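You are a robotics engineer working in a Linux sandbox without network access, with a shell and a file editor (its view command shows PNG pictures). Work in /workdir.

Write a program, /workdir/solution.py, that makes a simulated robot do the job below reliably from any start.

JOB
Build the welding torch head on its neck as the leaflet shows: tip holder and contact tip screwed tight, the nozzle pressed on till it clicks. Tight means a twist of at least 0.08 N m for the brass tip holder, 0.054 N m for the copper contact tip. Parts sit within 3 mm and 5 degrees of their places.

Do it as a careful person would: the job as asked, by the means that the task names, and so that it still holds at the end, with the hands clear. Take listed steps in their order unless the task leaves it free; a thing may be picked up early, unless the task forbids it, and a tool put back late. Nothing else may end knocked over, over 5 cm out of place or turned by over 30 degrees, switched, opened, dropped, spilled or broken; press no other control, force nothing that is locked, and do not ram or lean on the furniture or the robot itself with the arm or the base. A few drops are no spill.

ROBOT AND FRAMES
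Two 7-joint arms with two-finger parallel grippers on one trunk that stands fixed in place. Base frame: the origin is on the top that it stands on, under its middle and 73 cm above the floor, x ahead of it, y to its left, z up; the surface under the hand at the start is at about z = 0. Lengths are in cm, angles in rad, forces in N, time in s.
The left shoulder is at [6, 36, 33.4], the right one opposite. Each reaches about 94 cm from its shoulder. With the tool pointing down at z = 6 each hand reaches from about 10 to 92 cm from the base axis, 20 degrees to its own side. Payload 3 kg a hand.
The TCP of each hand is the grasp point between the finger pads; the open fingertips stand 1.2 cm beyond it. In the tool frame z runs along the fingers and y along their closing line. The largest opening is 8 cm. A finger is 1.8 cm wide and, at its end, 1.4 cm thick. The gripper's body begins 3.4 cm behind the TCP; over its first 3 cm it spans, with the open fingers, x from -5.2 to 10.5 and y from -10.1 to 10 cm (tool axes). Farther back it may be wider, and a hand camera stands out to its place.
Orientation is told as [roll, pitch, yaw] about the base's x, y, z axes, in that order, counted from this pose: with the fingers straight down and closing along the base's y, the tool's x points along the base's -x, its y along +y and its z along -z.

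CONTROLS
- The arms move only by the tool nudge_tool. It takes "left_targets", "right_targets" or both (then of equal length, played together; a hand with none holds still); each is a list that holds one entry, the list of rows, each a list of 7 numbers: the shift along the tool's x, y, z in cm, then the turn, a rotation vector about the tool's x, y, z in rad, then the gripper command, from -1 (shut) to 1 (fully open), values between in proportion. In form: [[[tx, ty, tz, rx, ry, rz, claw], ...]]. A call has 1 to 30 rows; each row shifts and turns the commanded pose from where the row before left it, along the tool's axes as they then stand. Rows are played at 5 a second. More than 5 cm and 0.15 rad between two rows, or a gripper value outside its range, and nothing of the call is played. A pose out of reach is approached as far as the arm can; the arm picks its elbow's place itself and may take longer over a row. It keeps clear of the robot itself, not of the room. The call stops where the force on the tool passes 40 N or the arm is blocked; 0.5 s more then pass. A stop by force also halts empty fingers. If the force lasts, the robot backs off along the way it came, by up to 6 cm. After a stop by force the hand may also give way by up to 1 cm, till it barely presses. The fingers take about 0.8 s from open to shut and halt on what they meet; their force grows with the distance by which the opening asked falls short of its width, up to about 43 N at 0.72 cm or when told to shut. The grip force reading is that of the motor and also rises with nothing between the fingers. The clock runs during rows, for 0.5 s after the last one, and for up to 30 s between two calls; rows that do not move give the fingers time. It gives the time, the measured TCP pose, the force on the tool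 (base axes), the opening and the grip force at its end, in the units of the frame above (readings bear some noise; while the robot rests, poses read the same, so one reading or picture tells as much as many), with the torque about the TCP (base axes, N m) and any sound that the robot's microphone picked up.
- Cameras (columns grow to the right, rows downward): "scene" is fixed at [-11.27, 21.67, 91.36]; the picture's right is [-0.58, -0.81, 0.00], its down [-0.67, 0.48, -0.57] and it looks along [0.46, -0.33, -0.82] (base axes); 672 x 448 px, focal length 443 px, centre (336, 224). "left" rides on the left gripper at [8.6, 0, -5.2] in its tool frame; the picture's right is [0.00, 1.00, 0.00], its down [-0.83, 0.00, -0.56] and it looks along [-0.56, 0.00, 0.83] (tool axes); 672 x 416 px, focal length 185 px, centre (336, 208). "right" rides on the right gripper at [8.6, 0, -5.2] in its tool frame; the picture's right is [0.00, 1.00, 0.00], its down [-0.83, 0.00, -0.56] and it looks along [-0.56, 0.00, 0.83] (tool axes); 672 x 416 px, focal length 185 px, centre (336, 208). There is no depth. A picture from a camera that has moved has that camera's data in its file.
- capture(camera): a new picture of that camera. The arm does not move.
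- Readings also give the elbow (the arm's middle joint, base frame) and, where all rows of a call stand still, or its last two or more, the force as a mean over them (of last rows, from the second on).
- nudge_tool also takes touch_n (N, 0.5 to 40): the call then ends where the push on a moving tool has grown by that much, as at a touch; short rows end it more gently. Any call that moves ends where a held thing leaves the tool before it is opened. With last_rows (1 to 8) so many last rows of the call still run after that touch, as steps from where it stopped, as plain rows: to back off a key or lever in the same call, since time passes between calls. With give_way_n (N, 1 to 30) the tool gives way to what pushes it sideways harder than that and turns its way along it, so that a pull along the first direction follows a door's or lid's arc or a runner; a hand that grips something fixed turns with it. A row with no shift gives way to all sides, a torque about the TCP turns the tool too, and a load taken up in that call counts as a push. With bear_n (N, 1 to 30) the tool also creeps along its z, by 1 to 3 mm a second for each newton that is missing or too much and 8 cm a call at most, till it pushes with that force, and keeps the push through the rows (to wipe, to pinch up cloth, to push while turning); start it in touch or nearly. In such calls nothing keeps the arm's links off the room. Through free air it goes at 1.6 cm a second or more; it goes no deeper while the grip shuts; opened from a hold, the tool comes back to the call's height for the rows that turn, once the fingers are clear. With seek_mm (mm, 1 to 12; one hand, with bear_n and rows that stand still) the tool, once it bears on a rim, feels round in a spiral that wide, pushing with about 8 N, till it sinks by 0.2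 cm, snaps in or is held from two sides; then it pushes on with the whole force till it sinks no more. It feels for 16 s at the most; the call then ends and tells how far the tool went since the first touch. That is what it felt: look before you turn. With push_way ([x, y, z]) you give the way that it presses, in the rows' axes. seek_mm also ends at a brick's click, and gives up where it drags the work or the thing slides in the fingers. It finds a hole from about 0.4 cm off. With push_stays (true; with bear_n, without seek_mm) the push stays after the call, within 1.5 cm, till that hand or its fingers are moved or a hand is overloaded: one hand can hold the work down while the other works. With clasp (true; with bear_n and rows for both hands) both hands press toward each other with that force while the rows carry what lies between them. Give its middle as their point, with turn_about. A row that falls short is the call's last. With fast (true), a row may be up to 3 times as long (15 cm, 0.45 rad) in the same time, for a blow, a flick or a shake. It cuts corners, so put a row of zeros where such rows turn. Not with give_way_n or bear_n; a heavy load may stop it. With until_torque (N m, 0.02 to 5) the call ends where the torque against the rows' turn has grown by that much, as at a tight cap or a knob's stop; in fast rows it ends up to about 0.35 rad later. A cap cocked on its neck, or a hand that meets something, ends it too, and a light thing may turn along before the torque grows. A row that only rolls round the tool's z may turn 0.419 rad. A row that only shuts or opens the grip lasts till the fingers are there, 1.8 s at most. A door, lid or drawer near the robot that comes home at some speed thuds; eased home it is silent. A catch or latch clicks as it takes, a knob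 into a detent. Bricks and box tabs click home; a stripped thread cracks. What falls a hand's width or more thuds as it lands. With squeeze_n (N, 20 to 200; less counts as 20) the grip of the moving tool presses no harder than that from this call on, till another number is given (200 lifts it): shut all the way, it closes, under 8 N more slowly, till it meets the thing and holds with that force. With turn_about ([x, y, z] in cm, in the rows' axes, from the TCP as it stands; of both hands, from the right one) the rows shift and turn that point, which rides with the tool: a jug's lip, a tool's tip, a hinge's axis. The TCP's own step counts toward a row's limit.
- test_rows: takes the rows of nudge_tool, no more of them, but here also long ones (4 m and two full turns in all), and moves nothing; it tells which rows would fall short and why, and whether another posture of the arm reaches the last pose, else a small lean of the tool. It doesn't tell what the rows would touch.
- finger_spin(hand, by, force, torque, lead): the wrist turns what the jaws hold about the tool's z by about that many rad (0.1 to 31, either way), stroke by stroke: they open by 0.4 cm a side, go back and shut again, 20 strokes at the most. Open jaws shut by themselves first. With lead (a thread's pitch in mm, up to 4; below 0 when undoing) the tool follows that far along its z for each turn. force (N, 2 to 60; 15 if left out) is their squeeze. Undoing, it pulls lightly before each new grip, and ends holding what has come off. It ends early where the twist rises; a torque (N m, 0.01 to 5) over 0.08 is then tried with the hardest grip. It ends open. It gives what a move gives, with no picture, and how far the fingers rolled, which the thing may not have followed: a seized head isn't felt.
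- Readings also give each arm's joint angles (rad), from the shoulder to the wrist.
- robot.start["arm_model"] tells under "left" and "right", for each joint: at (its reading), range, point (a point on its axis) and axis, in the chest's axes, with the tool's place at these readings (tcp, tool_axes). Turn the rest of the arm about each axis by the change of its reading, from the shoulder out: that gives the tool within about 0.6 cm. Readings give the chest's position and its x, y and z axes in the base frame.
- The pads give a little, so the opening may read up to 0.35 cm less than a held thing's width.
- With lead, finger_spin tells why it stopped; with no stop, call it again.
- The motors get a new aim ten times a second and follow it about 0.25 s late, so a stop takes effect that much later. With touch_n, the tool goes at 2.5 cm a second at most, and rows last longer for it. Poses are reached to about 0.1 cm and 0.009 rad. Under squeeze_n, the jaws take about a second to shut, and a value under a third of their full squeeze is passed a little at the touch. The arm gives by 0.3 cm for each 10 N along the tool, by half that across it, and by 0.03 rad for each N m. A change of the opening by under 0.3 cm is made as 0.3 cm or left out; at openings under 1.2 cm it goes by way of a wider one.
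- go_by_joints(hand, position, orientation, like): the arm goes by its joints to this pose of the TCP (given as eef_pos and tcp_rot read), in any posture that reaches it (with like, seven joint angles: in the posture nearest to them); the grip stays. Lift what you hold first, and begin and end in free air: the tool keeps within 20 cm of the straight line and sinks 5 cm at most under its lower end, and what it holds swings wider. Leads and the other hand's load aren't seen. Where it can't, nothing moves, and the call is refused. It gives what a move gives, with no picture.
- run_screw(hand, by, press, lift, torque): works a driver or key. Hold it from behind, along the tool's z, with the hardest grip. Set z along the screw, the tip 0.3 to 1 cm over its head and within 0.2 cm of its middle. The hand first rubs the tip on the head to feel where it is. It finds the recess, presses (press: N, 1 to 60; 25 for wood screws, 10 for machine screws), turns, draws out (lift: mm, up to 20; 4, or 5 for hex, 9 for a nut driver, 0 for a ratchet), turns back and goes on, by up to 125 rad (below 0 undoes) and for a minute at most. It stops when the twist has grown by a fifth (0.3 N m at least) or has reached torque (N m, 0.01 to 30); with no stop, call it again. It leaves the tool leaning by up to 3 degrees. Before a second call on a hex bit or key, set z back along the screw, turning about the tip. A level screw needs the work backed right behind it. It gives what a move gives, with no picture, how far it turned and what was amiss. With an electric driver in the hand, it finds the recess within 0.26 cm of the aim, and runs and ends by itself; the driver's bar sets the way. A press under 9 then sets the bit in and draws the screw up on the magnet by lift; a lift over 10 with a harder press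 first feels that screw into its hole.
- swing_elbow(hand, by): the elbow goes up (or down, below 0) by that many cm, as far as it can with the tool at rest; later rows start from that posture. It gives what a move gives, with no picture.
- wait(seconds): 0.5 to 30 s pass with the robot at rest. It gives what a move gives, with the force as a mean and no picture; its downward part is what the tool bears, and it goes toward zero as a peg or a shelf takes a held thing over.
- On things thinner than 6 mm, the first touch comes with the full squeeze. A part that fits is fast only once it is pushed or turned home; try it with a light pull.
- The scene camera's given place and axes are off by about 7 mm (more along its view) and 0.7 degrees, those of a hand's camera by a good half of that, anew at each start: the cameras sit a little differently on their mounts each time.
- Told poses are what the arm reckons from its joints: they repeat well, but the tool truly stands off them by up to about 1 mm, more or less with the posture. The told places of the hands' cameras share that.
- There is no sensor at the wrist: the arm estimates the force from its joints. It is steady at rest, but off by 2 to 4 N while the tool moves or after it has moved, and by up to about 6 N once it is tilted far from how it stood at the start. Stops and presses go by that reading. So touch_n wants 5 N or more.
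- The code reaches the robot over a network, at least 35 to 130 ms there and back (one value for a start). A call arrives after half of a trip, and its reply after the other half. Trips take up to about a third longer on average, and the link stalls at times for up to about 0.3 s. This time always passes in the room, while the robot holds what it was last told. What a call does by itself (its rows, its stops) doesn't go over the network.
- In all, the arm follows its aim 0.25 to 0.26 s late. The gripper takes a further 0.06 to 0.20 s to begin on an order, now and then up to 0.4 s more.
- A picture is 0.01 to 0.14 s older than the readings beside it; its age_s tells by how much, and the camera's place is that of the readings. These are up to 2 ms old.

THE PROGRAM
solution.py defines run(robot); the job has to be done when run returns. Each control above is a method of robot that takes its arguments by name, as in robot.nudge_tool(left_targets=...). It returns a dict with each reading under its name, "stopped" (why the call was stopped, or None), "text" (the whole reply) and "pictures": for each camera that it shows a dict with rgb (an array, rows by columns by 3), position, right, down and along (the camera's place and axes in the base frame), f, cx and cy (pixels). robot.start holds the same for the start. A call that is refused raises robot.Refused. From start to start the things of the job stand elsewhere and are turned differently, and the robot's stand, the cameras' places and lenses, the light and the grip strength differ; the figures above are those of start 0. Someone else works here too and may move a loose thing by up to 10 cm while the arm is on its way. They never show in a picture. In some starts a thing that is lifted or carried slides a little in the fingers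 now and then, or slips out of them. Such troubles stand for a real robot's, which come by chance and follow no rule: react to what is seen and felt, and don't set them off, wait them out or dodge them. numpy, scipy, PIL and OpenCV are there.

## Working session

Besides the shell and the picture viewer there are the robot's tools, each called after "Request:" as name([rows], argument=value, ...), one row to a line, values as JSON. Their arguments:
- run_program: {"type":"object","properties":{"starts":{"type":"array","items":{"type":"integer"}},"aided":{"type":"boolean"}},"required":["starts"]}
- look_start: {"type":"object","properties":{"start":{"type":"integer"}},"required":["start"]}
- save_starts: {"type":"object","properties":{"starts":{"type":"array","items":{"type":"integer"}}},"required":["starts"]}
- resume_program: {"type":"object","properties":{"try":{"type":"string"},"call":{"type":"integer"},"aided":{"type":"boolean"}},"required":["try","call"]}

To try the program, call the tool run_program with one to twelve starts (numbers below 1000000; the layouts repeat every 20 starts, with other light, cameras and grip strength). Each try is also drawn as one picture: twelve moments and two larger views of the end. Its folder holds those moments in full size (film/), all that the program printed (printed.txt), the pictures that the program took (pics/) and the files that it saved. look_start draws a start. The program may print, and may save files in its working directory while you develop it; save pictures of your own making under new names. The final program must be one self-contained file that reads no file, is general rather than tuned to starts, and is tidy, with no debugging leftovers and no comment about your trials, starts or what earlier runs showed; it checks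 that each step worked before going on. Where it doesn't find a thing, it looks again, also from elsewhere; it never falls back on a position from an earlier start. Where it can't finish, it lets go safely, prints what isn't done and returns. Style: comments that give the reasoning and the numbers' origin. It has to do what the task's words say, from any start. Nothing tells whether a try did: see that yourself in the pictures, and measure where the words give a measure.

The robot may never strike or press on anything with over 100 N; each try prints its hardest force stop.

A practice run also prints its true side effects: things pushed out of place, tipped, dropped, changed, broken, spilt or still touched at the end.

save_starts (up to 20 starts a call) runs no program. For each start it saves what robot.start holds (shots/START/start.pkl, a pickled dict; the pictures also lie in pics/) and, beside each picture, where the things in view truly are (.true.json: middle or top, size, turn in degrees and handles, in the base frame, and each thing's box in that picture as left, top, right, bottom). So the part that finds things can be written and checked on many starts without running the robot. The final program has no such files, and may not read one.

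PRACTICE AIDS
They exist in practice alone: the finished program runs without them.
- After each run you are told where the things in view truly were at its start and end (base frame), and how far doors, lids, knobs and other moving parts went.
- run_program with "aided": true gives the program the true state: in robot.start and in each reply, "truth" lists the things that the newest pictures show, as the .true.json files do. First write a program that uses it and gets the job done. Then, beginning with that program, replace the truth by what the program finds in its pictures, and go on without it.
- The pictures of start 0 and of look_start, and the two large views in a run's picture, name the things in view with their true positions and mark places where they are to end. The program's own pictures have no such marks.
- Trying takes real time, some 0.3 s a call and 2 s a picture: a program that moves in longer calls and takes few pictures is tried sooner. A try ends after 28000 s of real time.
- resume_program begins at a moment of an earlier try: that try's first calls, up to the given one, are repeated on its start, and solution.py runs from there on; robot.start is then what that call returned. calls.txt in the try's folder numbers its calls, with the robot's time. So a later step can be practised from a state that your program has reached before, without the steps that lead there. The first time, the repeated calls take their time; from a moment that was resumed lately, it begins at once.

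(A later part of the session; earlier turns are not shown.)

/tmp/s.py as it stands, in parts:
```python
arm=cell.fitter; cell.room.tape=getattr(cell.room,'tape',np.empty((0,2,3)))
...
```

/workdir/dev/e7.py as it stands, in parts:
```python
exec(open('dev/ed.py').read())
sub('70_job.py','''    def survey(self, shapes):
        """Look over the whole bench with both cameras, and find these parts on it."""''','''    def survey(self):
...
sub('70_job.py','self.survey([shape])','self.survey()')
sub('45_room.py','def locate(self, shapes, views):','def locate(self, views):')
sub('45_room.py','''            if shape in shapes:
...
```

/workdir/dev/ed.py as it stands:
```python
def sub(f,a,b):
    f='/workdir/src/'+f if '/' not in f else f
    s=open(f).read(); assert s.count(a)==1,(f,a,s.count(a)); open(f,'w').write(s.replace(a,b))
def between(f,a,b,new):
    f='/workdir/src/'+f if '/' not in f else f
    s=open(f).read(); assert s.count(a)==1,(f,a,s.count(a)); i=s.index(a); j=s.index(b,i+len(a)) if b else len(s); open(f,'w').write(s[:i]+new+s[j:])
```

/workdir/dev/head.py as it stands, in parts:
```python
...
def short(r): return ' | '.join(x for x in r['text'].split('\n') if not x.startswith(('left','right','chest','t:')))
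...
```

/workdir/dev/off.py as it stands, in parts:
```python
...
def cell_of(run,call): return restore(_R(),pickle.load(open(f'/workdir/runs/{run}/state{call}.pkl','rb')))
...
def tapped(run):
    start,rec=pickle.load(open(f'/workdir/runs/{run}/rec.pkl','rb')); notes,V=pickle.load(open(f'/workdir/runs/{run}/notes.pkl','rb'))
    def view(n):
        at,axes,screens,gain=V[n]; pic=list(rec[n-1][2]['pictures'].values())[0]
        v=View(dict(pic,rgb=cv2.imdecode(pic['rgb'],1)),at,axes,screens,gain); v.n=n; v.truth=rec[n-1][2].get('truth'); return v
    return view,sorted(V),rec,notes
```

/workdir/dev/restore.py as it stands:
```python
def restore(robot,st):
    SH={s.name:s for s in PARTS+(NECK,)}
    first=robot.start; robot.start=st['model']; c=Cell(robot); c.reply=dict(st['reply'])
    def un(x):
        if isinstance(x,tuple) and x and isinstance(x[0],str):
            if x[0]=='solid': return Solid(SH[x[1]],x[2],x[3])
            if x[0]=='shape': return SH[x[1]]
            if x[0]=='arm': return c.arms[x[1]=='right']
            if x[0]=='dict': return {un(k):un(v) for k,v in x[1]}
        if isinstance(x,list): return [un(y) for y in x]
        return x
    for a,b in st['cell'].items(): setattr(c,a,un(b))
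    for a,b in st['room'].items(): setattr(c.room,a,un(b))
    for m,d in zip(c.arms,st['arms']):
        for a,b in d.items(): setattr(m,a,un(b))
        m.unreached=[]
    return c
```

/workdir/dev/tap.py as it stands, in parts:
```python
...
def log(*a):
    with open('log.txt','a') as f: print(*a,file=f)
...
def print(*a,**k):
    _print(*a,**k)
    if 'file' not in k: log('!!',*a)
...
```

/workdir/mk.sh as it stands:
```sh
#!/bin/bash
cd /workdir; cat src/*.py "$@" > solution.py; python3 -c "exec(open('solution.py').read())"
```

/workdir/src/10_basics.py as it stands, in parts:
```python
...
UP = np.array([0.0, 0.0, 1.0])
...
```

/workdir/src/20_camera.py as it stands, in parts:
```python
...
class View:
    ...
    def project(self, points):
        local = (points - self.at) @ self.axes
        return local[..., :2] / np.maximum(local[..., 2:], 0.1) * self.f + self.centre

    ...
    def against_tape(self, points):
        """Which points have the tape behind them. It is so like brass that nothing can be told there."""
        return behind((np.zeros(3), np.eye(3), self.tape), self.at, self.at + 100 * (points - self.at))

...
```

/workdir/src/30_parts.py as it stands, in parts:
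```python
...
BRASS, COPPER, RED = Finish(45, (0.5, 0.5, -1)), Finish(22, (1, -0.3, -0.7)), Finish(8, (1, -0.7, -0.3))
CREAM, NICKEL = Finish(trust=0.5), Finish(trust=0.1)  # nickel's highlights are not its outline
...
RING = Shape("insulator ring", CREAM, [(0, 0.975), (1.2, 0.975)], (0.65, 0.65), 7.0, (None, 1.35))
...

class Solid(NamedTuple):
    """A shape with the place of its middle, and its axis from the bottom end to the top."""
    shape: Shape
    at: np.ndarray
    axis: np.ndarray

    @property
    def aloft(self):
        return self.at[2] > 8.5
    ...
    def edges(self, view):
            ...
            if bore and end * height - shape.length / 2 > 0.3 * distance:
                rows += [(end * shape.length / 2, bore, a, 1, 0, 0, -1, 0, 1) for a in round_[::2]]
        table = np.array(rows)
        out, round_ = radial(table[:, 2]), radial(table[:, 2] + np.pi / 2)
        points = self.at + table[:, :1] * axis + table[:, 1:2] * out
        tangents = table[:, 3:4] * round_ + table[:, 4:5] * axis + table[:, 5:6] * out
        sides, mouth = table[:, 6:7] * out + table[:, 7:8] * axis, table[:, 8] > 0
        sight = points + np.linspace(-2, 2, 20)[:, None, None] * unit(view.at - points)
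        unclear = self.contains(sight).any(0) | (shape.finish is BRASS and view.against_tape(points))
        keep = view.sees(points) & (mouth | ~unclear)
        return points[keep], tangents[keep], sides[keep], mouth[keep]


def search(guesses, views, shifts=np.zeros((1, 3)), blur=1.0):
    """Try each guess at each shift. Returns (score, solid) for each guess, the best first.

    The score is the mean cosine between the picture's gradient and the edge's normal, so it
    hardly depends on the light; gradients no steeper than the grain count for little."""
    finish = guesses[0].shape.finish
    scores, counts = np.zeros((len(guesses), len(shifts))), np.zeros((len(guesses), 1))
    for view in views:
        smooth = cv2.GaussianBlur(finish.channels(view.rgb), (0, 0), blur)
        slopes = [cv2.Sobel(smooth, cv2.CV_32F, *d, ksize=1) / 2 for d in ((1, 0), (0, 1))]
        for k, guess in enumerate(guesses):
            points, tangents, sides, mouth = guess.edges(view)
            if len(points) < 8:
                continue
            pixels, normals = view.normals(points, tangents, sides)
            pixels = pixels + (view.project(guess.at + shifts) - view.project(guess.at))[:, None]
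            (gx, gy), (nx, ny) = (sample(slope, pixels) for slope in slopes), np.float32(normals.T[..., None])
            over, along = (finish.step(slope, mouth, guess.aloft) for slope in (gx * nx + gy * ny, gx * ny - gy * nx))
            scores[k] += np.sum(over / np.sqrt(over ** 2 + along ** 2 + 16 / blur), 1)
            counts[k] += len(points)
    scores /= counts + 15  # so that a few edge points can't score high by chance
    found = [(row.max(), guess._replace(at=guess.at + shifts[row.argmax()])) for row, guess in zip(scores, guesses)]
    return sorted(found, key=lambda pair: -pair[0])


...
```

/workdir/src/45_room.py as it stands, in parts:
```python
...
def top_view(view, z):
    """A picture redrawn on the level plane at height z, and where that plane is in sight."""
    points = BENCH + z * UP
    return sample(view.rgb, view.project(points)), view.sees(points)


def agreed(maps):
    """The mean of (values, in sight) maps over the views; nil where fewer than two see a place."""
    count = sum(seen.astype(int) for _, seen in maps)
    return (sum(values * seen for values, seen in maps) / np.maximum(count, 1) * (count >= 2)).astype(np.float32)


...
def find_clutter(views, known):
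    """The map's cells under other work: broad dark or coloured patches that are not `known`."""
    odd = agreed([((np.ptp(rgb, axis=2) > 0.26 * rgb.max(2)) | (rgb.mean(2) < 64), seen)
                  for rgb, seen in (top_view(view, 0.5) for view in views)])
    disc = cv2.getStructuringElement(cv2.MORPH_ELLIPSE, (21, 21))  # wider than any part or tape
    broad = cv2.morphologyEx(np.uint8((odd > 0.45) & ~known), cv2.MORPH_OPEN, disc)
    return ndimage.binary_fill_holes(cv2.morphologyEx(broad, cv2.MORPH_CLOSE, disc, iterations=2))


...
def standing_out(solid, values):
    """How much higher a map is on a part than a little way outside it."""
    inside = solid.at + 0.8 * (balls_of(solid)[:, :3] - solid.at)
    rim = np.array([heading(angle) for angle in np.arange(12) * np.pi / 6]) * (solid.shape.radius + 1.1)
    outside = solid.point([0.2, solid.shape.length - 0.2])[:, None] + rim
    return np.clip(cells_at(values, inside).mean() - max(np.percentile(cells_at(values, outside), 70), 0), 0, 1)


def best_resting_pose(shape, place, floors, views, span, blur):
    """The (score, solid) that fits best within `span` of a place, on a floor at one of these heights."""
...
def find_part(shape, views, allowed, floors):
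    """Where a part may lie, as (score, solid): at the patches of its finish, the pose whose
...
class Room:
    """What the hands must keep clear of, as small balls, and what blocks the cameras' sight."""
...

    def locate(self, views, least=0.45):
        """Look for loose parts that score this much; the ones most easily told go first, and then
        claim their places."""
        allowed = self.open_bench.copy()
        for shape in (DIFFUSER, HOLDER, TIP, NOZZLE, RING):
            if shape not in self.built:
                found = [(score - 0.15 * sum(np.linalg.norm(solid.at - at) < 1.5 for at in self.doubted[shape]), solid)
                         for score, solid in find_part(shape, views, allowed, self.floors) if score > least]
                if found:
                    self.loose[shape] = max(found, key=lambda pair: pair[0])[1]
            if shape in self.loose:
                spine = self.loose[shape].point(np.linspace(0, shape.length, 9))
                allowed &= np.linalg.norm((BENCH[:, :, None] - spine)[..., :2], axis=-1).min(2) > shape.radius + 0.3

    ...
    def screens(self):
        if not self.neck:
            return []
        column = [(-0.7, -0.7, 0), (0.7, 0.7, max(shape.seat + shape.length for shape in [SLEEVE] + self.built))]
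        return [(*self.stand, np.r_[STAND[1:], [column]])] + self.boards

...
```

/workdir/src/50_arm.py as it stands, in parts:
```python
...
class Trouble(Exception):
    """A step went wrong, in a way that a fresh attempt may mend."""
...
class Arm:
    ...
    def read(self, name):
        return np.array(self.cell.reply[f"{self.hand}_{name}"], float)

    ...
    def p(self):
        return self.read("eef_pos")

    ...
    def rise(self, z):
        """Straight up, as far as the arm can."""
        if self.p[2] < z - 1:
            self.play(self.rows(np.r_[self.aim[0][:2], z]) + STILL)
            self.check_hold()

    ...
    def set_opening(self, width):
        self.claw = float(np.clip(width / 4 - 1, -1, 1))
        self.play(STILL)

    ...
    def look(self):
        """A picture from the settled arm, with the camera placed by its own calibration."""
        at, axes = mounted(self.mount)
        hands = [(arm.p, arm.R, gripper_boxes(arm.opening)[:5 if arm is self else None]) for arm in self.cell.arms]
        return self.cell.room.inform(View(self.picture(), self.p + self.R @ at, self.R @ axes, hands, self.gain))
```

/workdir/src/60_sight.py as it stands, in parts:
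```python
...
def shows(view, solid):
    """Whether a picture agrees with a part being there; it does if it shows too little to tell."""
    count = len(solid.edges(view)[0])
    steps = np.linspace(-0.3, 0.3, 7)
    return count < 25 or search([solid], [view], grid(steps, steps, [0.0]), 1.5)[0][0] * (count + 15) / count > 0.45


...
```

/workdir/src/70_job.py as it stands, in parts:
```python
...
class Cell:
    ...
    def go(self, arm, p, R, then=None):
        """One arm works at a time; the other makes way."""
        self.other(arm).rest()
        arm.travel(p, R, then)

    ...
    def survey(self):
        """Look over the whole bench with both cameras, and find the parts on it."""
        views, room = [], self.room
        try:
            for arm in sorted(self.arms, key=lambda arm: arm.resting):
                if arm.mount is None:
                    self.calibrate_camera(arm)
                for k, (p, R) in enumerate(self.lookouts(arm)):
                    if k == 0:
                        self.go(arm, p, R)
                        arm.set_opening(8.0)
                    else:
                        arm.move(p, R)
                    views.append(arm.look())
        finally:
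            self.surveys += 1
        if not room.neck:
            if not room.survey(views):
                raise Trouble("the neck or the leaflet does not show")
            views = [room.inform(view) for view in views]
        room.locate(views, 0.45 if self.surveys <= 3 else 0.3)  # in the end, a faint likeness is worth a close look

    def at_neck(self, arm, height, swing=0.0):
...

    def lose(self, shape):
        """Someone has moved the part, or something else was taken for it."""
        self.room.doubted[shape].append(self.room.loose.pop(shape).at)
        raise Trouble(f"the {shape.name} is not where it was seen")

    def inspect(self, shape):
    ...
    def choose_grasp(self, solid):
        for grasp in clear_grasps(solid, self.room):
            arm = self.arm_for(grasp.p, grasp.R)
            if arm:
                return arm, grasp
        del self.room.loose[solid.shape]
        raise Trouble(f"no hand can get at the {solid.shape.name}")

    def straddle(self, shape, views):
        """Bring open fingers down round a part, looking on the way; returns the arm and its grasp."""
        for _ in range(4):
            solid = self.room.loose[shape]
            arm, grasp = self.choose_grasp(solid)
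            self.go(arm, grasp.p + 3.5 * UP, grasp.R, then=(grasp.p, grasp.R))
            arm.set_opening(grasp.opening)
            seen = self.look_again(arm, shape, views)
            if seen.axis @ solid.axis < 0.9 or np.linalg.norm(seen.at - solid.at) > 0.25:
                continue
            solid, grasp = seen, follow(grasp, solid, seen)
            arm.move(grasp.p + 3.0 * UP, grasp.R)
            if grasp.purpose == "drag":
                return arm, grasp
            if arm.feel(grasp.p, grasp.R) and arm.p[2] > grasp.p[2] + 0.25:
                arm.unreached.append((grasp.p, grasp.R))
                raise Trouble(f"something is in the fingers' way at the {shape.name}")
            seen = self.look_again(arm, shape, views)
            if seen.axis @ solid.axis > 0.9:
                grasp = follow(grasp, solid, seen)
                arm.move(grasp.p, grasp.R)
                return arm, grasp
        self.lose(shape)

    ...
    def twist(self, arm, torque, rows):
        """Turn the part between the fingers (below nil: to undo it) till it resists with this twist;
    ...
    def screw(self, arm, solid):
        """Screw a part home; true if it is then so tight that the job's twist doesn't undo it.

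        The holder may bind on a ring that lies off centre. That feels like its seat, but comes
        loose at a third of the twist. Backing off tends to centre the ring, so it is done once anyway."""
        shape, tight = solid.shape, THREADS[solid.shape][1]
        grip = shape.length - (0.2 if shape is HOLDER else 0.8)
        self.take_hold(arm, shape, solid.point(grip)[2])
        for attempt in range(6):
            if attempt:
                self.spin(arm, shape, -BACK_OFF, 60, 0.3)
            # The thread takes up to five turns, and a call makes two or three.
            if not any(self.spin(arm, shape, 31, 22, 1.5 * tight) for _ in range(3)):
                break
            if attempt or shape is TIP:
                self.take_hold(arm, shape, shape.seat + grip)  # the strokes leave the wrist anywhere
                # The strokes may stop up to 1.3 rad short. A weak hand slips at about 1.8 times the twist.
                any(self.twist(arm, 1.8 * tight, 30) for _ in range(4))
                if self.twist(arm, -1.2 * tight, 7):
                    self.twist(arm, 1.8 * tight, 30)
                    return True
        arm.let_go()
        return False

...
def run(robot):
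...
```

```bash
cd /workdir; python3 - <<'E'
exec(open('/workdir/dev/ed.py').read())
sub('70_job.py','''                # The strokes may stop up to 1.3 rad short. A weak hand slips at about 1.8 times the twist.
                any(self.twist(arm, 1.8 * tight, 30) for _ in range(4))
''','''                # A slow turn gets past most binds. It need not stop: a weak hand slips at 1.5 times the twist.
                for _ in range(3):
                    if self.twist(arm, 1.8 * tight, 30):
                        break
''')
E
sed -n 1085,1112p runs/073_start323/log.txt | cut -c1-210; grep -n "^!!\|= locate\|choose_grasp" runs/073_start323/log.txt | cut -c1-200 | head -60
```

```text
#880 test l eve every row is in reach
#881 test l eve every row is in reach
#882 nudge l t 1668.6 [28.6, -14.17, 21.03] [0.002, -0.002, -1.07] op 8.0 F [0.7, -1.2, -0.3] targets=6 
#883 go_by l t 1671.6 [30.01, -14.57, 21.03] [-0.004, 0.0, -2.637] op 8.0 F [-0.3, -0.9, 0.3] 
#884 test l eve every row is in reach
#885 nudge l t 1674.3 [30.01, -14.57, 12.19] [-0.004, 0.0, -2.635] op 8.0 F [-0.2, 0.4, 1.1] targets=10 
#886 nudge l t 1675.1 [30.01, -14.57, 12.19] [-0.004, 0.0, -2.635] op 8.0 F [-0.2, 0.5, 1.0] targets=1 
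#887 capture left ring [37.0, 7.0, 7.6]/0 diffuser [37.0, 7.0, 9.3]/0 holder [37.0, 7.0, 9.5]/0 tip [37.0, 7.0, 11.7]/0 nozzle [29.0, -15.0, 1.3]/90
  = shows (v887, nozzle@[ 28.99 -15.05   1.31]/[-0.96  0.27 -0.01]) -> True 0.0s
  = ways [871, 879, 887] ((0.527, nozzle@[ 28.99 -15.05   1.31]/[-0.96  0.27 -0.01]), (0.472, nozzle@[ 29.09 -15.08   1.31]/[ 0.96 -0.26  0.08]))
  = settle (nozzle@[ 28.99 -15.05   1.31]/[-0.96  0.27 -0.01], (v871, v879, v887)) -> nozzle@[ 28.99 -15.04   1.3 ]/[-0.96  0.27 -0.  ] 0.2s
>> straddle (, gas nozzle, (v871, v879, v887))
#888 test l eve every row is in reach
#889 test l eve every row is in reach
  = choose_grasp (, nozzle@[ 28.99 -15.04   1.3 ]/[-0.96  0.27 -0.  ]) -> (left, shift p[ 27.49 -14.62   1.68] rpy[  0.  30. 164.] op3.5 c1.12) 0.6s
#890 nudge l t 1678.2 [29.99, -14.55, 21.01] [-0.004, 0.0, -2.635] op 8.0 F [0.9, -0.7, -0.9] targets=4 
#891 go_by l t 1680.2 [27.45, -14.58, 21.03] [0.0, 0.525, 2.864] op 8.0 F [1.4, -1.9, -0.2] 
#892 test l eve every row is in reach
#893 nudge l t 1682.9 [27.45, -14.76, 6.98] [0.005, 0.523, 2.868] op 7.99 F [1.0, 0.6, 2.8] targets=12 stopped in row 10 (left hand): the force on the tool passed its limit 
!! Attempt 3: the left hand did not get where it was sent.
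>> recover ()
#894 nudge l t 1684.5 [25.13, -14.01, 11.25] [0.0, 0.524, 2.866] op 8.0 F [-0.4, -2.5, -1.3] targets=5 
>> fit (, gas nozzle)
>> inspect (, gas nozzle)
#895 test l eve every row is in reach
#896 test l eve every row is in reach
#897 nudge l t 1686.3 [25.06, -13.99, 20.92] [0.0, 0.524, 2.866] op 8.0 F [1.2, -1.5, -0.1] targets=5 
#898 go_by l t 1689.4 [29.48, -15.9, 20.97] [-0.003, 0.003, 2.082] op 8.0 F [0.3, -0.9, 0.9] 
55:  = locate ring[35.2 -5.9  0.7] holder[35.1 25.   0.6] diffuser[27.1 -7.7  1.2] tip[44.7  4.2  0.5] nozzle[19.7 -5.5  1.2] 15s
102:!! Attempt 1: the insulator ring is not where it was seen.
130:  = locate ringNone holder[35.1 24.8  0.8] diffuser[27.1 -7.8  1.2] tip[44.7  4.2  0.5] nozzle[19.6 -5.5  1.2] 13s
131:!! Attempt 2: the insulator ring does not show.
158:  = locate ringNone holder[35.1 24.9  0.6] diffuser[27.1 -7.7  1.1] tip[44.8  4.2  0.5] nozzle[19.7 -5.5  1.1] 14s
159:!! Attempt 3: the insulator ring does not show.
185:  = locate ring[ 28.1 -33.4   0.9] holder[35.1 24.9  0.7] diffuser[27.1 -7.7  1.2] tip[44.7  4.2  0.6] nozzle[19.7 -5.5  1.2] 13s
223:!! Attempt 4: no hand can get at the insulator ring.
251:  = locate ring[ 37.8 -14.9   0.7] holder[35.1 24.8  0.8] diffuser[27.  -7.7  1.2] tip[44.7  4.2  0.5] nozzle[19.6 -5.5  1.1] 12s
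275:  = choose_grasp (, ring@[ 37.91 -14.98   0.6 ]/[ 0. -0.  1.]) -> (left, fit p[ 37.97 -14.75   1.57] rpy[ 0. 20. 75.] op3.3 c1.40) 0.6s
294:!! Attempt 5: the insulator ring slipped out of the fingers.
333:  = locate ring[38.6 -4.7  1. ] holder[35.1 24.9  0.6] diffuser[27.  -7.8  1.1] tip[44.8  4.2  0.5] nozzle[19.6 -5.5  1.2] 11s
365:  = choose_grasp (, ring@[38.5  -4.77  0.96]/[0.88 0.47 0.  ]) -> (left, shift p[38.5  -4.77  1.47] rpy[   0.   10. -140.] op3.4 c0.59) 0.9s
424:  = choose_grasp (, ring@[20.09 11.06  0.95]/[ 0.18  0.98 -0.  ]) -> (right, shift p[20.09 11.06  1.33] rpy[ 0.  0. 80.] op3.0 c0.00) 0.8s
480:  = choose_grasp (, ring@[23.27 12.05  0.61]/[-0. -0.  1.]) -> (right, fit p[23.27 12.05  1.36] rpy[ 0. -0. -0.] op3.3 c0.00) 0.7s
547:  = choose_grasp (, holder@[35.   24.87  0.67]/[ 0.14 -0.99  0.  ]) -> (right, pass p[34.87 25.78  1.33] rpy[ -0.  -0. -82.] op3.0 c0.00) 0.0s
678:  = choose_grasp (, diffuser@[26.98 -7.73  1.11]/[-0.  0.  1.]) -> (left, fit p[26.98 -7.73  2.01] rpy[-0.  0. 45.] op3.3 c0.00) 0.8s
744:  = choose_grasp (, tip@[44.59  4.17  0.5 ]/[ 0.97  0.26 -0.  ]) -> (left, pass p[43.58  3.9   1.33] rpy[ 0.  0. 15.] op2.6 c0.00) 0.0s
872:  = choose_grasp (, nozzle@[19.51 -5.49  1.22]/[-0.19 -0.98  0.  ]) -> (left, pass p[19.87 -3.63  1.33] rpy[   0.   -0. -101.] op4.1 c0.00) 0.0s
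895:!! Attempt 1: the gas nozzle slipped out of the fingers.
924:  = locate nozzle[20.5 -2.   1.2] 5s
957:  = choose_grasp (, nozzle@[20.39 -1.96  1.24]/[-0.19 -0.98 -0.  ]) -> (left, shift p[19.87 -4.64  1.34] rpy[   0.    0. -101.] op3.5 c1.05) 0.6s
1014:  = choose_grasp (, nozzle@[ 22.69 -10.06   1.24]/[-0.02  1.   -0.  ]) -> (left, pass p[ 22.73 -11.96   1.34] rpy[-0.  0. 91.] op4.1 c0.00) 0.0s
1037:!! Attempt 2: the gas nozzle slipped out of the fingers.
1066:  = locate nozzle[ 29.1 -15.1   1.2] 5s
1099:  = choose_grasp (, nozzle@[ 28.99 -15.04   1.3 ]/[-0.96  0.27 -0.  ]) -> (left, shift p[ 27.49 -14.62   1.68] rpy[  0.  30. 164.] op3.5 c1.12) 0.6s
1104:!! Attempt 3: the left hand did not get where it was sent.
1139:  = choose_grasp (, nozzle@[ 28.97 -15.04   1.27]/[-0.96  0.27 -0.  ]) -> (left, shift p[ 26.34 -14.3    1.6 ] rpy[  0. -20. -16.] op3.5 c1.40) 0.6s
1166:!! Attempt 4: the gas nozzle slipped out of the fingers.
1195:  = locate nozzle[ 26.8 -13.4   1.2] 5s
1228:  = choose_grasp (, nozzle@[ 26.7  -13.44   1.26]/[-0.97  0.25 -0.  ]) -> (left, shift p[ 26.7  -13.44   1.5 ] rpy[ -0. -10. -14.] op3.5 c0.17) 0.7s
1255:!! Attempt 5: the gas nozzle slipped out of the fingers.
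1284:  = locate nozzle[22.9 -6.7  1.2] 5s
1323:  = choose_grasp (, nozzle@[22.78 -6.77  1.27]/[ 0.73 -0.69  0.  ]) -> (left, pass p[21.39 -5.47  1.37] rpy[  0.  -0. -43.] op4.1 c0.00) 0.1s
1406:!! The torch head is built.
```

```bash
cd /workdir; python3 - <<'E'
exec(open('/workdir/dev/ed.py').read())
sub('70_job.py','''            arm, grasp = self.choose_grasp(solid)
            self.go(arm, grasp.p + 3.5 * UP, grasp.R, then=(grasp.p, grasp.R))
''','''            arm, grasp = self.choose_grasp(solid)
            arm.rise(grasp.p[2] + 3.5)
            arm.set_opening(min(arm.opening, grasp.opening))  # there may be no room for wider fingers
            self.go(arm, grasp.p + 3.5 * UP, grasp.R, then=(grasp.p, grasp.R))
''')
E
grep -n "capture" runs/073_start323/log.txt | sed -n '20,45p' | cut -c1-70 | awk '{print $1,$3,$4,$5,$6,$7}' | tr '\n' ';'; python3 dev/replay.py 073_start323 100; cat > /tmp/a.py <<'E'
exec(open('/workdir/dev/off.py').read())
c=cell_of('073_start323',100); room=c.room; print(room.tape)
view,ns,rec,notes=tapped('073_start323')
import re
L=open('/workdir/runs/073_start323/log.txt').read().split('\n'); sets=[]
for i,l in enumerate(L):
    if '= locate' in l: sets.append([int(x[1:].split()[0]) for x in L[:i] if ' capture ' in x][-6:])
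T=[]
for ids in sets[1:5]:
    vs=[view(n) for n in ids]
    for v in vs: v.tape=room.tape
    print(ids,[('%.2f'%s,so.at.round(1).tolist()) for s,so in find_part(RING,vs,room.open_bench,room.floors)][:5])
    m=agreed([(RING.finish.shows(rgb), seen) for rgb, seen in (top_view(v, 1.27) for v in vs)])
    T.append(np.vstack([np.clip(top_view(vs[0],1.27)[0],0,255)[170:250,130:220],np.dstack([np.clip(m,0,1)*255]*3)[170:250,130:220]]))
cv2.imwrite('/tmp/a.png',cv2.resize(np.uint8(np.hstack(T))[...,::-1],None,fx=3,fy=3))
E
python3 /tmp/a.py
```

```text
82:#74 left ring [35.2, -5.9, 0.6]/0;93:#82 left ring [37.9, -15.0, 0.6]/0;101:#90 left ring [37.9, -15.0, 0.6]/0;113:#97 left ring [37.9, -15.0, 0.6]/0;115:#99 left ring [37.9, -15.0, 0.6]/0;117:#101 left ring [37.9, -15.0, 0.6]/0;125:#109 right ring [37.9, -15.0, 0.6]/0;127:#111 right ring [37.9, -15.0, 0.6]/0;129:#113 right ring [37.9, -15.0, 0.6]/0;141:#119 right ring [37.9, -15.0, 0.6]/0;143:#121 right ring [37.9, -15.0, 0.6]/0;145:#123 right ring [37.9, -15.0, 0.6]/0;153:#131 left ring [37.9, -15.0, 0.6]/0;155:#133 left ring [37.9, -15.0, 0.6]/0;157:#135 left ring [37.9, -15.0, 0.6]/0;168:#140 left ring [37.9, -15.0, 0.6]/0;170:#142 left ring [37.9, -15.0, 0.6]/0;172:#144 left ring [37.9, -15.0, 0.6]/0;180:#152 right ring [37.9, -15.0, 0.6]/0;182:#154 right ring [37.9, -15.0, 0.6]/0;184:#156 right ring [37.9, -15.0, 0.6]/0;195:#166 left ring [37.9, -15.0, 0.6]/0;210:#181 left ring [37.9, -15.0, 0.6]/0;219:#190 left ring [37.9, -15.0, 0.6]/0;234:#197 left ring [37.9, -15.0, 0.6]/0;236:#199 left ring [37.9, -15.0, 0.6]/0;saved 100 call no. 100
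[[[ 19.2 -15.9  -0.1]
  [ 66.  -14.1   0. ]]]
[97, 99, 101, 109, 111, 113] [('0.61', [19.5, -8.0, 1.1]), ('0.50', [20.6, -2.7, 1.2]), ('0.36', [38.0, -15.0, 0.6]), ('0.22', [25.4, -19.0, 0.9]), ('0.12', [28.4, -6.9, 1.1])]
[119, 121, 123, 131, 133, 135] [('0.59', [19.2, -8.5, 1.2]), ('0.59', [20.6, -2.7, 1.2]), ('0.30', [38.0, -15.0, 0.6]), ('0.22', [25.1, -19.4, 0.8]), ('0.19', [27.9, -6.7, 1.0])]
[140, 142, 144, 152, 154, 156] [('0.57', [19.4, -8.3, 1.1]), ('0.56', [20.3, -2.3, 1.1]), ('0.26', [37.6, -14.6, 0.8]), ('0.23', [25.4, -18.9, 1.0]), ('0.16', [28.3, -7.1, 1.0])]
[197, 199, 201, 209, 211, 213] [('0.57', [19.4, -8.5, 0.9]), ('0.52', [20.6, -2.7, 1.1]), ('0.32', [37.8, -14.9, 0.7]), ('0.22', [25.3, -19.0, 0.9]), ('0.19', [25.0, -21.6, 1.0])]
```

View /tmp/a.png

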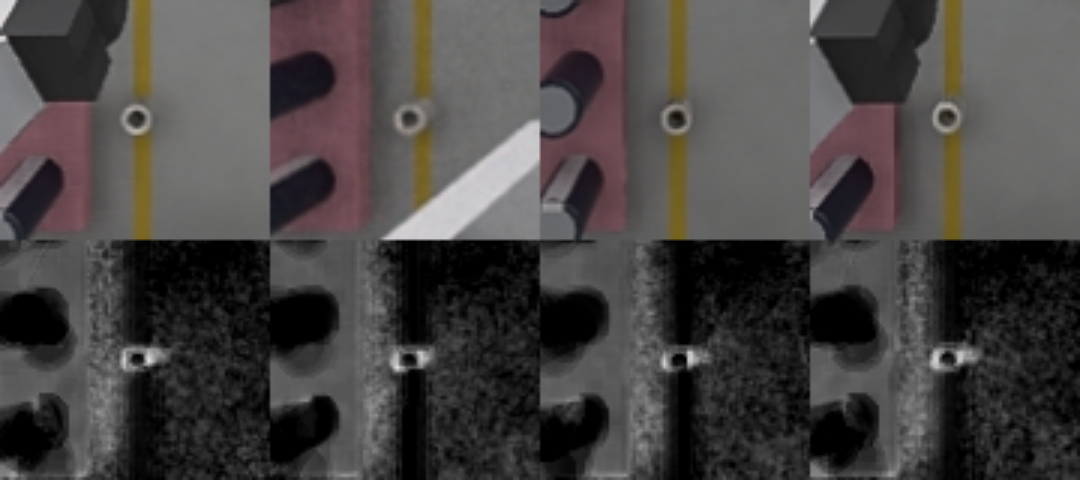

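```bash
cd /workdir; cat > /tmp/a.py <<'E'
exec(open('/workdir/dev/off.py').read())
c=cell_of('073_start323',100); room=c.room
view,ns,rec,notes=tapped('073_start323')
src=open('/workdir/src/30_parts.py').read()
G=Solid(RING,np.array([37.9,-15.0,0.6]),UP)
for variant in ('shape.finish is BRASS','shape.finish in (BRASS,CREAM,NICKEL)'):
    ns2={}; exec(src[src.index('class Solid'):src.index('def search')].replace('shape.finish is BRASS',variant),globals(),ns2); Solid.edges=ns2['Solid'].edges
    for ids in ([97, 99, 101, 109, 111, 113],[119, 121, 123, 131, 133, 135],[140, 142, 144, 152, 154, 156]):
        vs=[view(n) for n in ids]
        for v in vs: v.tape=room.tape
        m=ndimage.grey_closing(agreed([(RING.finish.shows(rgb), seen) for rgb, seen in (top_view(v, 1.27) for v in vs)]),5)
        f=[(s,so) for s,so in find_part(RING,vs,room.open_bench,room.floors) if np.linalg.norm(so.at-G.at)<1.5]
        print(['%.2f raw %.2f out %.2f'%(s,search([so],vs)[0][0],standing_out(so,m)) for s,so in f],[so.axis.round(1) for s,so in f])
    for n in ns:
        if 213<n<245:
            v=view(n); v.tape=room.tape; s,so=best_resting_pose(RING,G.at*[1,1,0],[0.0],[v],0.9,2.5); print(n,'%.2f'%s,so.at,so.axis,shows(v,G))
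E
python3 /tmp/a.py
```

```text
['0.36 raw 0.70 out 0.19'] [array([ 0. , -0.1,  1. ])]
['0.30 raw 0.66 out 0.10'] [array([0.1, 0. , 1. ])]
['0.26 raw 0.55 out 0.12', '0.30 raw 0.71 out 0.04'] [array([0.9, 0.3, 0.1]), array([ 0., -0.,  1.])]
223 0.68 [ 37.9  -15.02   0.57] [ 0.01 -0.01  1.  ] True
231 0.63 [ 37.91 -14.99   0.63] [ 0.01 -0.01  1.  ] True
236 0.55 [ 37.89 -15.03   0.66] [ 0.   -0.01  1.  ] True
239 0.51 [ 37.9  -15.     0.56] [ 0. -0.  1.] True
['0.44 raw 0.85 out 0.19'] [array([ 0. , -0.1,  1. ])]
['0.38 raw 0.84 out 0.08'] [array([ 0., -0.,  1.])]
['0.24 raw 0.53 out 0.07', '0.37 raw 0.88 out 0.03'] [array([-0.4,  0.9, -0.2]), array([ 0., -0.,  1.])]
223 0.70 [ 37.9  -15.01   0.57] [ 0. -0.  1.] True
231 0.67 [ 37.92 -14.95   0.56] [-0.01  0.02  1.  ] True
236 0.65 [ 37.9  -14.98   0.57] [-0.01 -0.    1.  ] True
239 0.59 [ 37.92 -14.98   0.53] [-0.02  0.    1.  ] True
```

```bash
cd /workdir; python3 - <<'E'
exec(open('/workdir/dev/ed.py').read())
sub('30_parts.py','(shape.finish is BRASS and view.against_tape(points))','(shape.finish not in (COPPER, RED) and view.against_tape(points))')
sub('20_camera.py','''"""Which points have the tape behind them. It is so like brass that nothing can be told there."""''','''"""Which points have the yellow tape behind them, against which only copper and red stand out."""''')
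sub('70_job.py','''        room.locate(views, 0.45 if self.surveys <= 3 else 0.3)  # in the end, a faint likeness is worth a close look
''','''        # The longer the search, the fainter a likeness is worth a close look.
        room.locate(views, np.interp(self.surveys, [2, 4, 7], [0.45, 0.3, 0.2]))
''')
sub('45_room.py','def locate(self, views, least=0.45):','def locate(self, views, least):')
sub('70_job.py','''    def lose(self, shape):
        """Someone has moved the part, or something else was taken for it."""
        self.room.doubted[shape].append(self.room.loose.pop(shape).at)
        raise Trouble(f"the {shape.name} is not where it was seen")
''','''    def lose(self, shape, why="is not where it was seen"):
        """Someone has moved the part, or something else was taken for it."""
        self.room.doubted[shape].append(self.room.loose.pop(shape).at)
        raise Trouble(f"the {shape.name} {why}")
''')
sub('70_job.py','''        del self.room.loose[solid.shape]
        raise Trouble(f"no hand can get at the {solid.shape.name}")
''','''        self.lose(solid.shape, "lies where no hand can get at it")
''')
E
./mk.sh; awk 'length>120' src/*.py; sed -n 186,223p runs/073_start323/log.txt | grep -v "^#.*\(test\|nudge\|go_by\)" | cut -c1-200
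```

```text
#166 capture left ring [37.9, -15.0, 0.6]/0 diffuser [27.0, -7.7, 1.1]/0 holder [35.0, 24.8, 0.7]/90 tip [44.6, 4.2, 0.5]/90 nozzle [19.5, -5.5, 1.2]/90
#181 capture left ring [37.9, -15.0, 0.6]/0 diffuser [27.0, -7.7, 1.1]/0 holder [35.0, 24.8, 0.7]/90 tip [44.6, 4.2, 0.5]/90 nozzle [19.5, -5.5, 1.2]/90
#190 capture left ring [37.9, -15.0, 0.6]/0 diffuser [27.0, -7.7, 1.1]/0 holder [35.0, 24.8, 0.7]/90 tip [44.6, 4.2, 0.5]/90 nozzle [19.5, -5.5, 1.2]/90
  = shows (v190, ring@[ 28.01 -33.57   0.73]/[-0.    0.99 -0.14]) -> True 0.0s
  = settle (ring@[ 28.01 -33.57   0.73]/[-0.    0.99 -0.14], (v166, v181, v190)) -> ring@[ 28.01 -33.59   0.67]/[ 0.03  0.98 -0.17] 0.1s
>> straddle (, insulator ring, (v166, v181, v190))
!! Attempt 4: no hand can get at the insulator ring.
```

```bash
cd /workdir; cat > /tmp/a.py <<'E'
exec(open('/workdir/dev/off.py').read())
c=cell_of('073_start323',100); room=c.room
view,ns,rec,notes=tapped('073_start323')
v=view(152); tv=np.clip(top_view(v,0.5)[0],0,255); tv[~room.open_bench]*=[0.6,0.6,1.0]
for x,y,z,r in room.fixed:
    if z==3: cv2.circle(tv,(int((y+50)*5),int((x+4)*5)),0,(255,0,0),-1)
cv2.circle(tv,(int((-33.5+50)*5),int((28+4)*5)),6,(0,255,0),1)
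a=cv2.resize(tv[60:300,0:300],None,fx=2,fy=2); v=view(190); b=np.clip(v.rgb,0,255).copy(); u=v.project(np.array([[28.01,-33.57,0.73]]))[0]; cv2.circle(b,(int(u[0]),int(u[1])),25,(0,255,0),1)
cv2.imwrite('/tmp/a.png',np.uint8(np.hstack([a,np.pad(b,((0,64),(0,0),(0,0)))]))[...,::-1])
E
python3 /tmp/a.py
```

```text
(no output)
```

View /tmp/a.png

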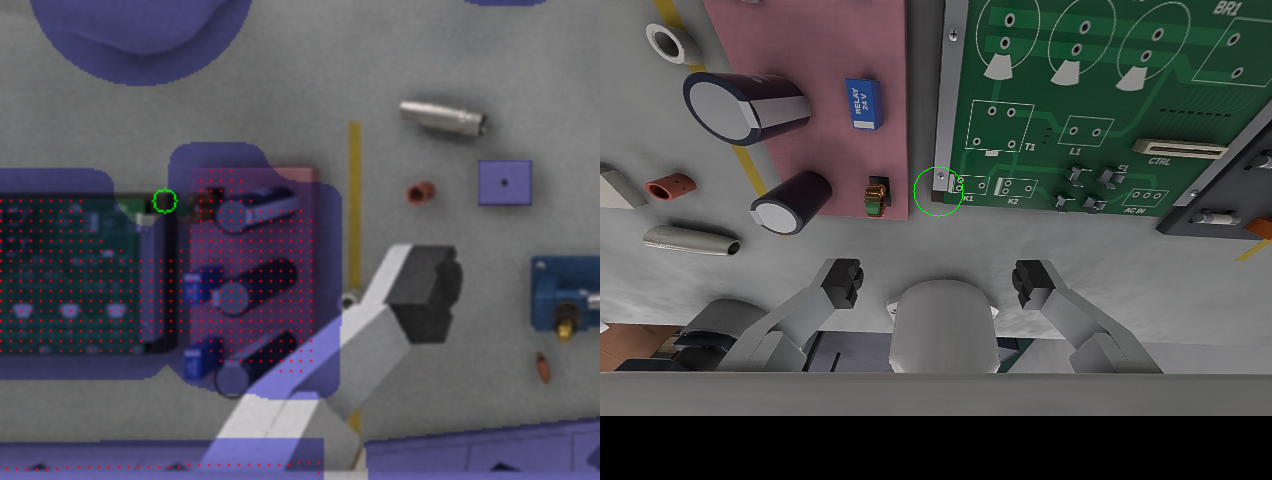

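```bash
cd /workdir; cat > /tmp/a.py <<'E'
exec(open('/workdir/dev/off.py').read())
from multiprocessing import Pool
def job(run):
    cv2.setNumThreads(1)
    view,ns,rec,notes=tapped(run)
    if len(ns)<20: return None
    vs=[view(n) for n in ns[:6]]
    for v in vs: v.screens=v.screens[:2]
    got={}
    global find_clutter
    fc=find_clutter
    def f(a,b): got['c']=fc(a,b); return got['c']
    find_clutter=f; room=Room(); ok=room.survey(vs); find_clutter=fc
    if not ok: return None
    c=got['c']; b=np.zeros_like(c)
    for cells in ndimage.find_objects(ndimage.label(c)[0]): b[cells]=True
    tv=np.clip(top_view(vs[0],0.5)[0],0,255); tv[b&~c]=[255,0,0]; tv[c]*=[0.5,0.5,1.3]
    im=cv2.resize(np.uint8(np.clip(tv,0,255)),(200,128),interpolation=cv2.INTER_AREA); cv2.putText(im,run[-3:],(2,12),0,0.4,(255,255,0)); return im
runs=[g.split('/')[-2] for g in sorted(glob.glob('/workdir/runs/06[3-8]*/notes.pkl')+glob.glob('/workdir/runs/073*/notes.pkl'))][-42:]
with Pool(2) as p: T=[t for t in p.map(job,runs) if t is not None]
while len(T)%6: T.append(T[0]*0)
cv2.imwrite('/tmp/a.png',np.vstack([np.hstack(T[i:i+6]) for i in range(0,len(T),6)])[...,::-1])
E
time python3 /tmp/a.py
```

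```text
real	7m4.301s
user	11m59.838s
sys	1m9.827s
```

View /tmp/a.png

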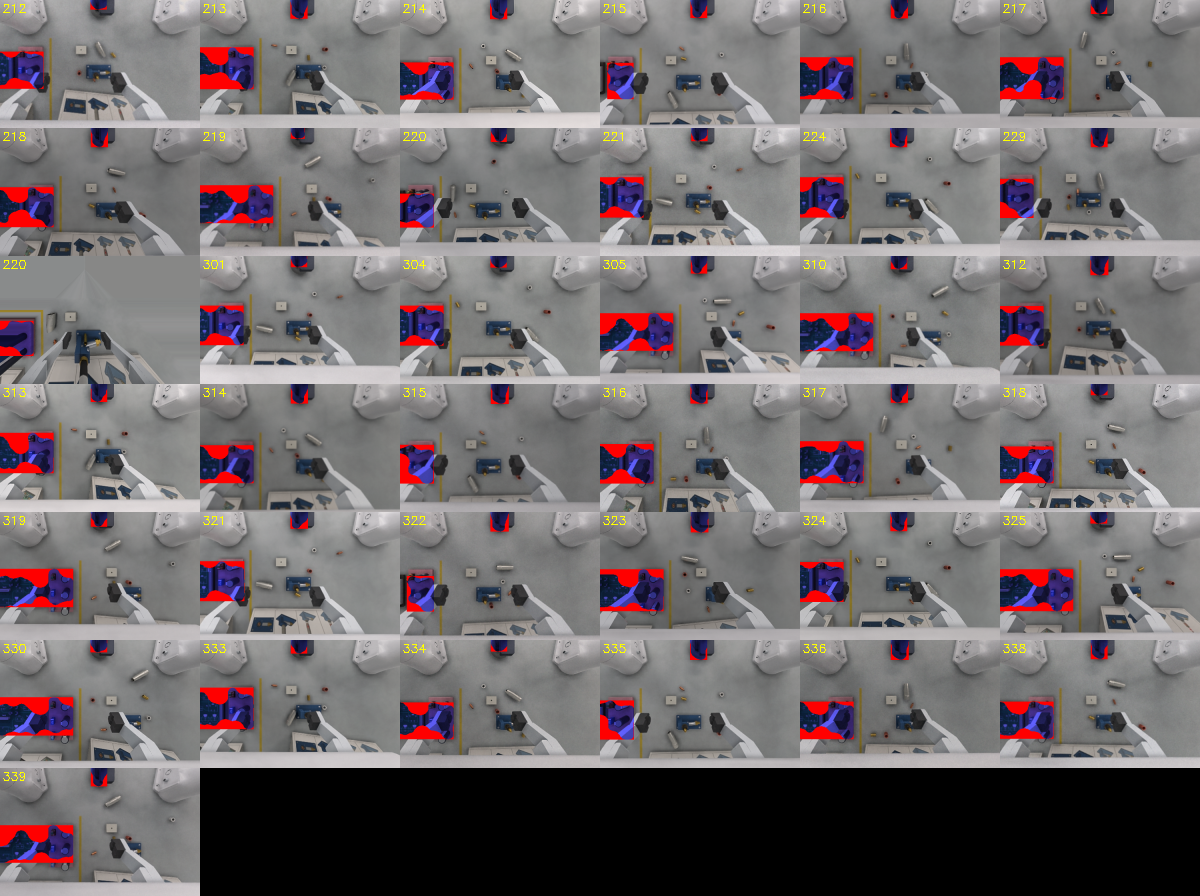

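```bash
cd /workdir; python3 - <<'E'
exec(open('/workdir/dev/ed.py').read())
sub('45_room.py','''    """The map's cells under other work: broad dark or coloured patches that are not `known`."""''','''    """The map's cells under other work: boxes round broad dark or coloured patches that are not `known`."""''')
sub('45_room.py','''    return ndimage.binary_fill_holes(cv2.morphologyEx(broad, cv2.MORPH_CLOSE, disc, iterations=2))
''','''    patches, _ = ndimage.label(cv2.morphologyEx(broad, cv2.MORPH_CLOSE, disc, iterations=2))
    for cells in ndimage.find_objects(patches):
        patches[cells] = 1
    return patches > 0
''')
E
./mk.sh; awk 'length>120' src/*.py; python3 -m pyflakes solution.py 2>&1 | head; cp solution.py final_075.py; grep -n "find_clutter" -A12 src/45_room.py | head -16
```

```text
python3.13: No module named pyflakes
153:def find_clutter(views, known):
154-    """The map's cells under other work: boxes round broad dark or coloured patches that are not `known`."""
155-    odd = agreed([((np.ptp(rgb, axis=2) > 0.26 * rgb.max(2)) | (rgb.mean(2) < 64), seen)
156-                  for rgb, seen in (top_view(view, 0.5) for view in views)])
157-    disc = cv2.getStructuringElement(cv2.MORPH_ELLIPSE, (21, 21))  # wider than any part or tape
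158-    broad = cv2.morphologyEx(np.uint8((odd > 0.45) & ~known), cv2.MORPH_OPEN, disc)
159-    patches, _ = ndimage.label(cv2.morphologyEx(broad, cv2.MORPH_CLOSE, disc, iterations=2))
160-    for cells in ndimage.find_objects(patches):
161-        patches[cells] = 1
162-    return patches > 0
163-
164-
165-def find_tape(views):
--
251:        clutter = find_clutter(views, self.at_plate(BENCH) | covered)
252-        things += [balls(BENCH[::5, ::5][clutter[::5, ::5]] + z * UP, 0.7) for z in (1, 3, 5, 7)]  # up to 7 cm high
```

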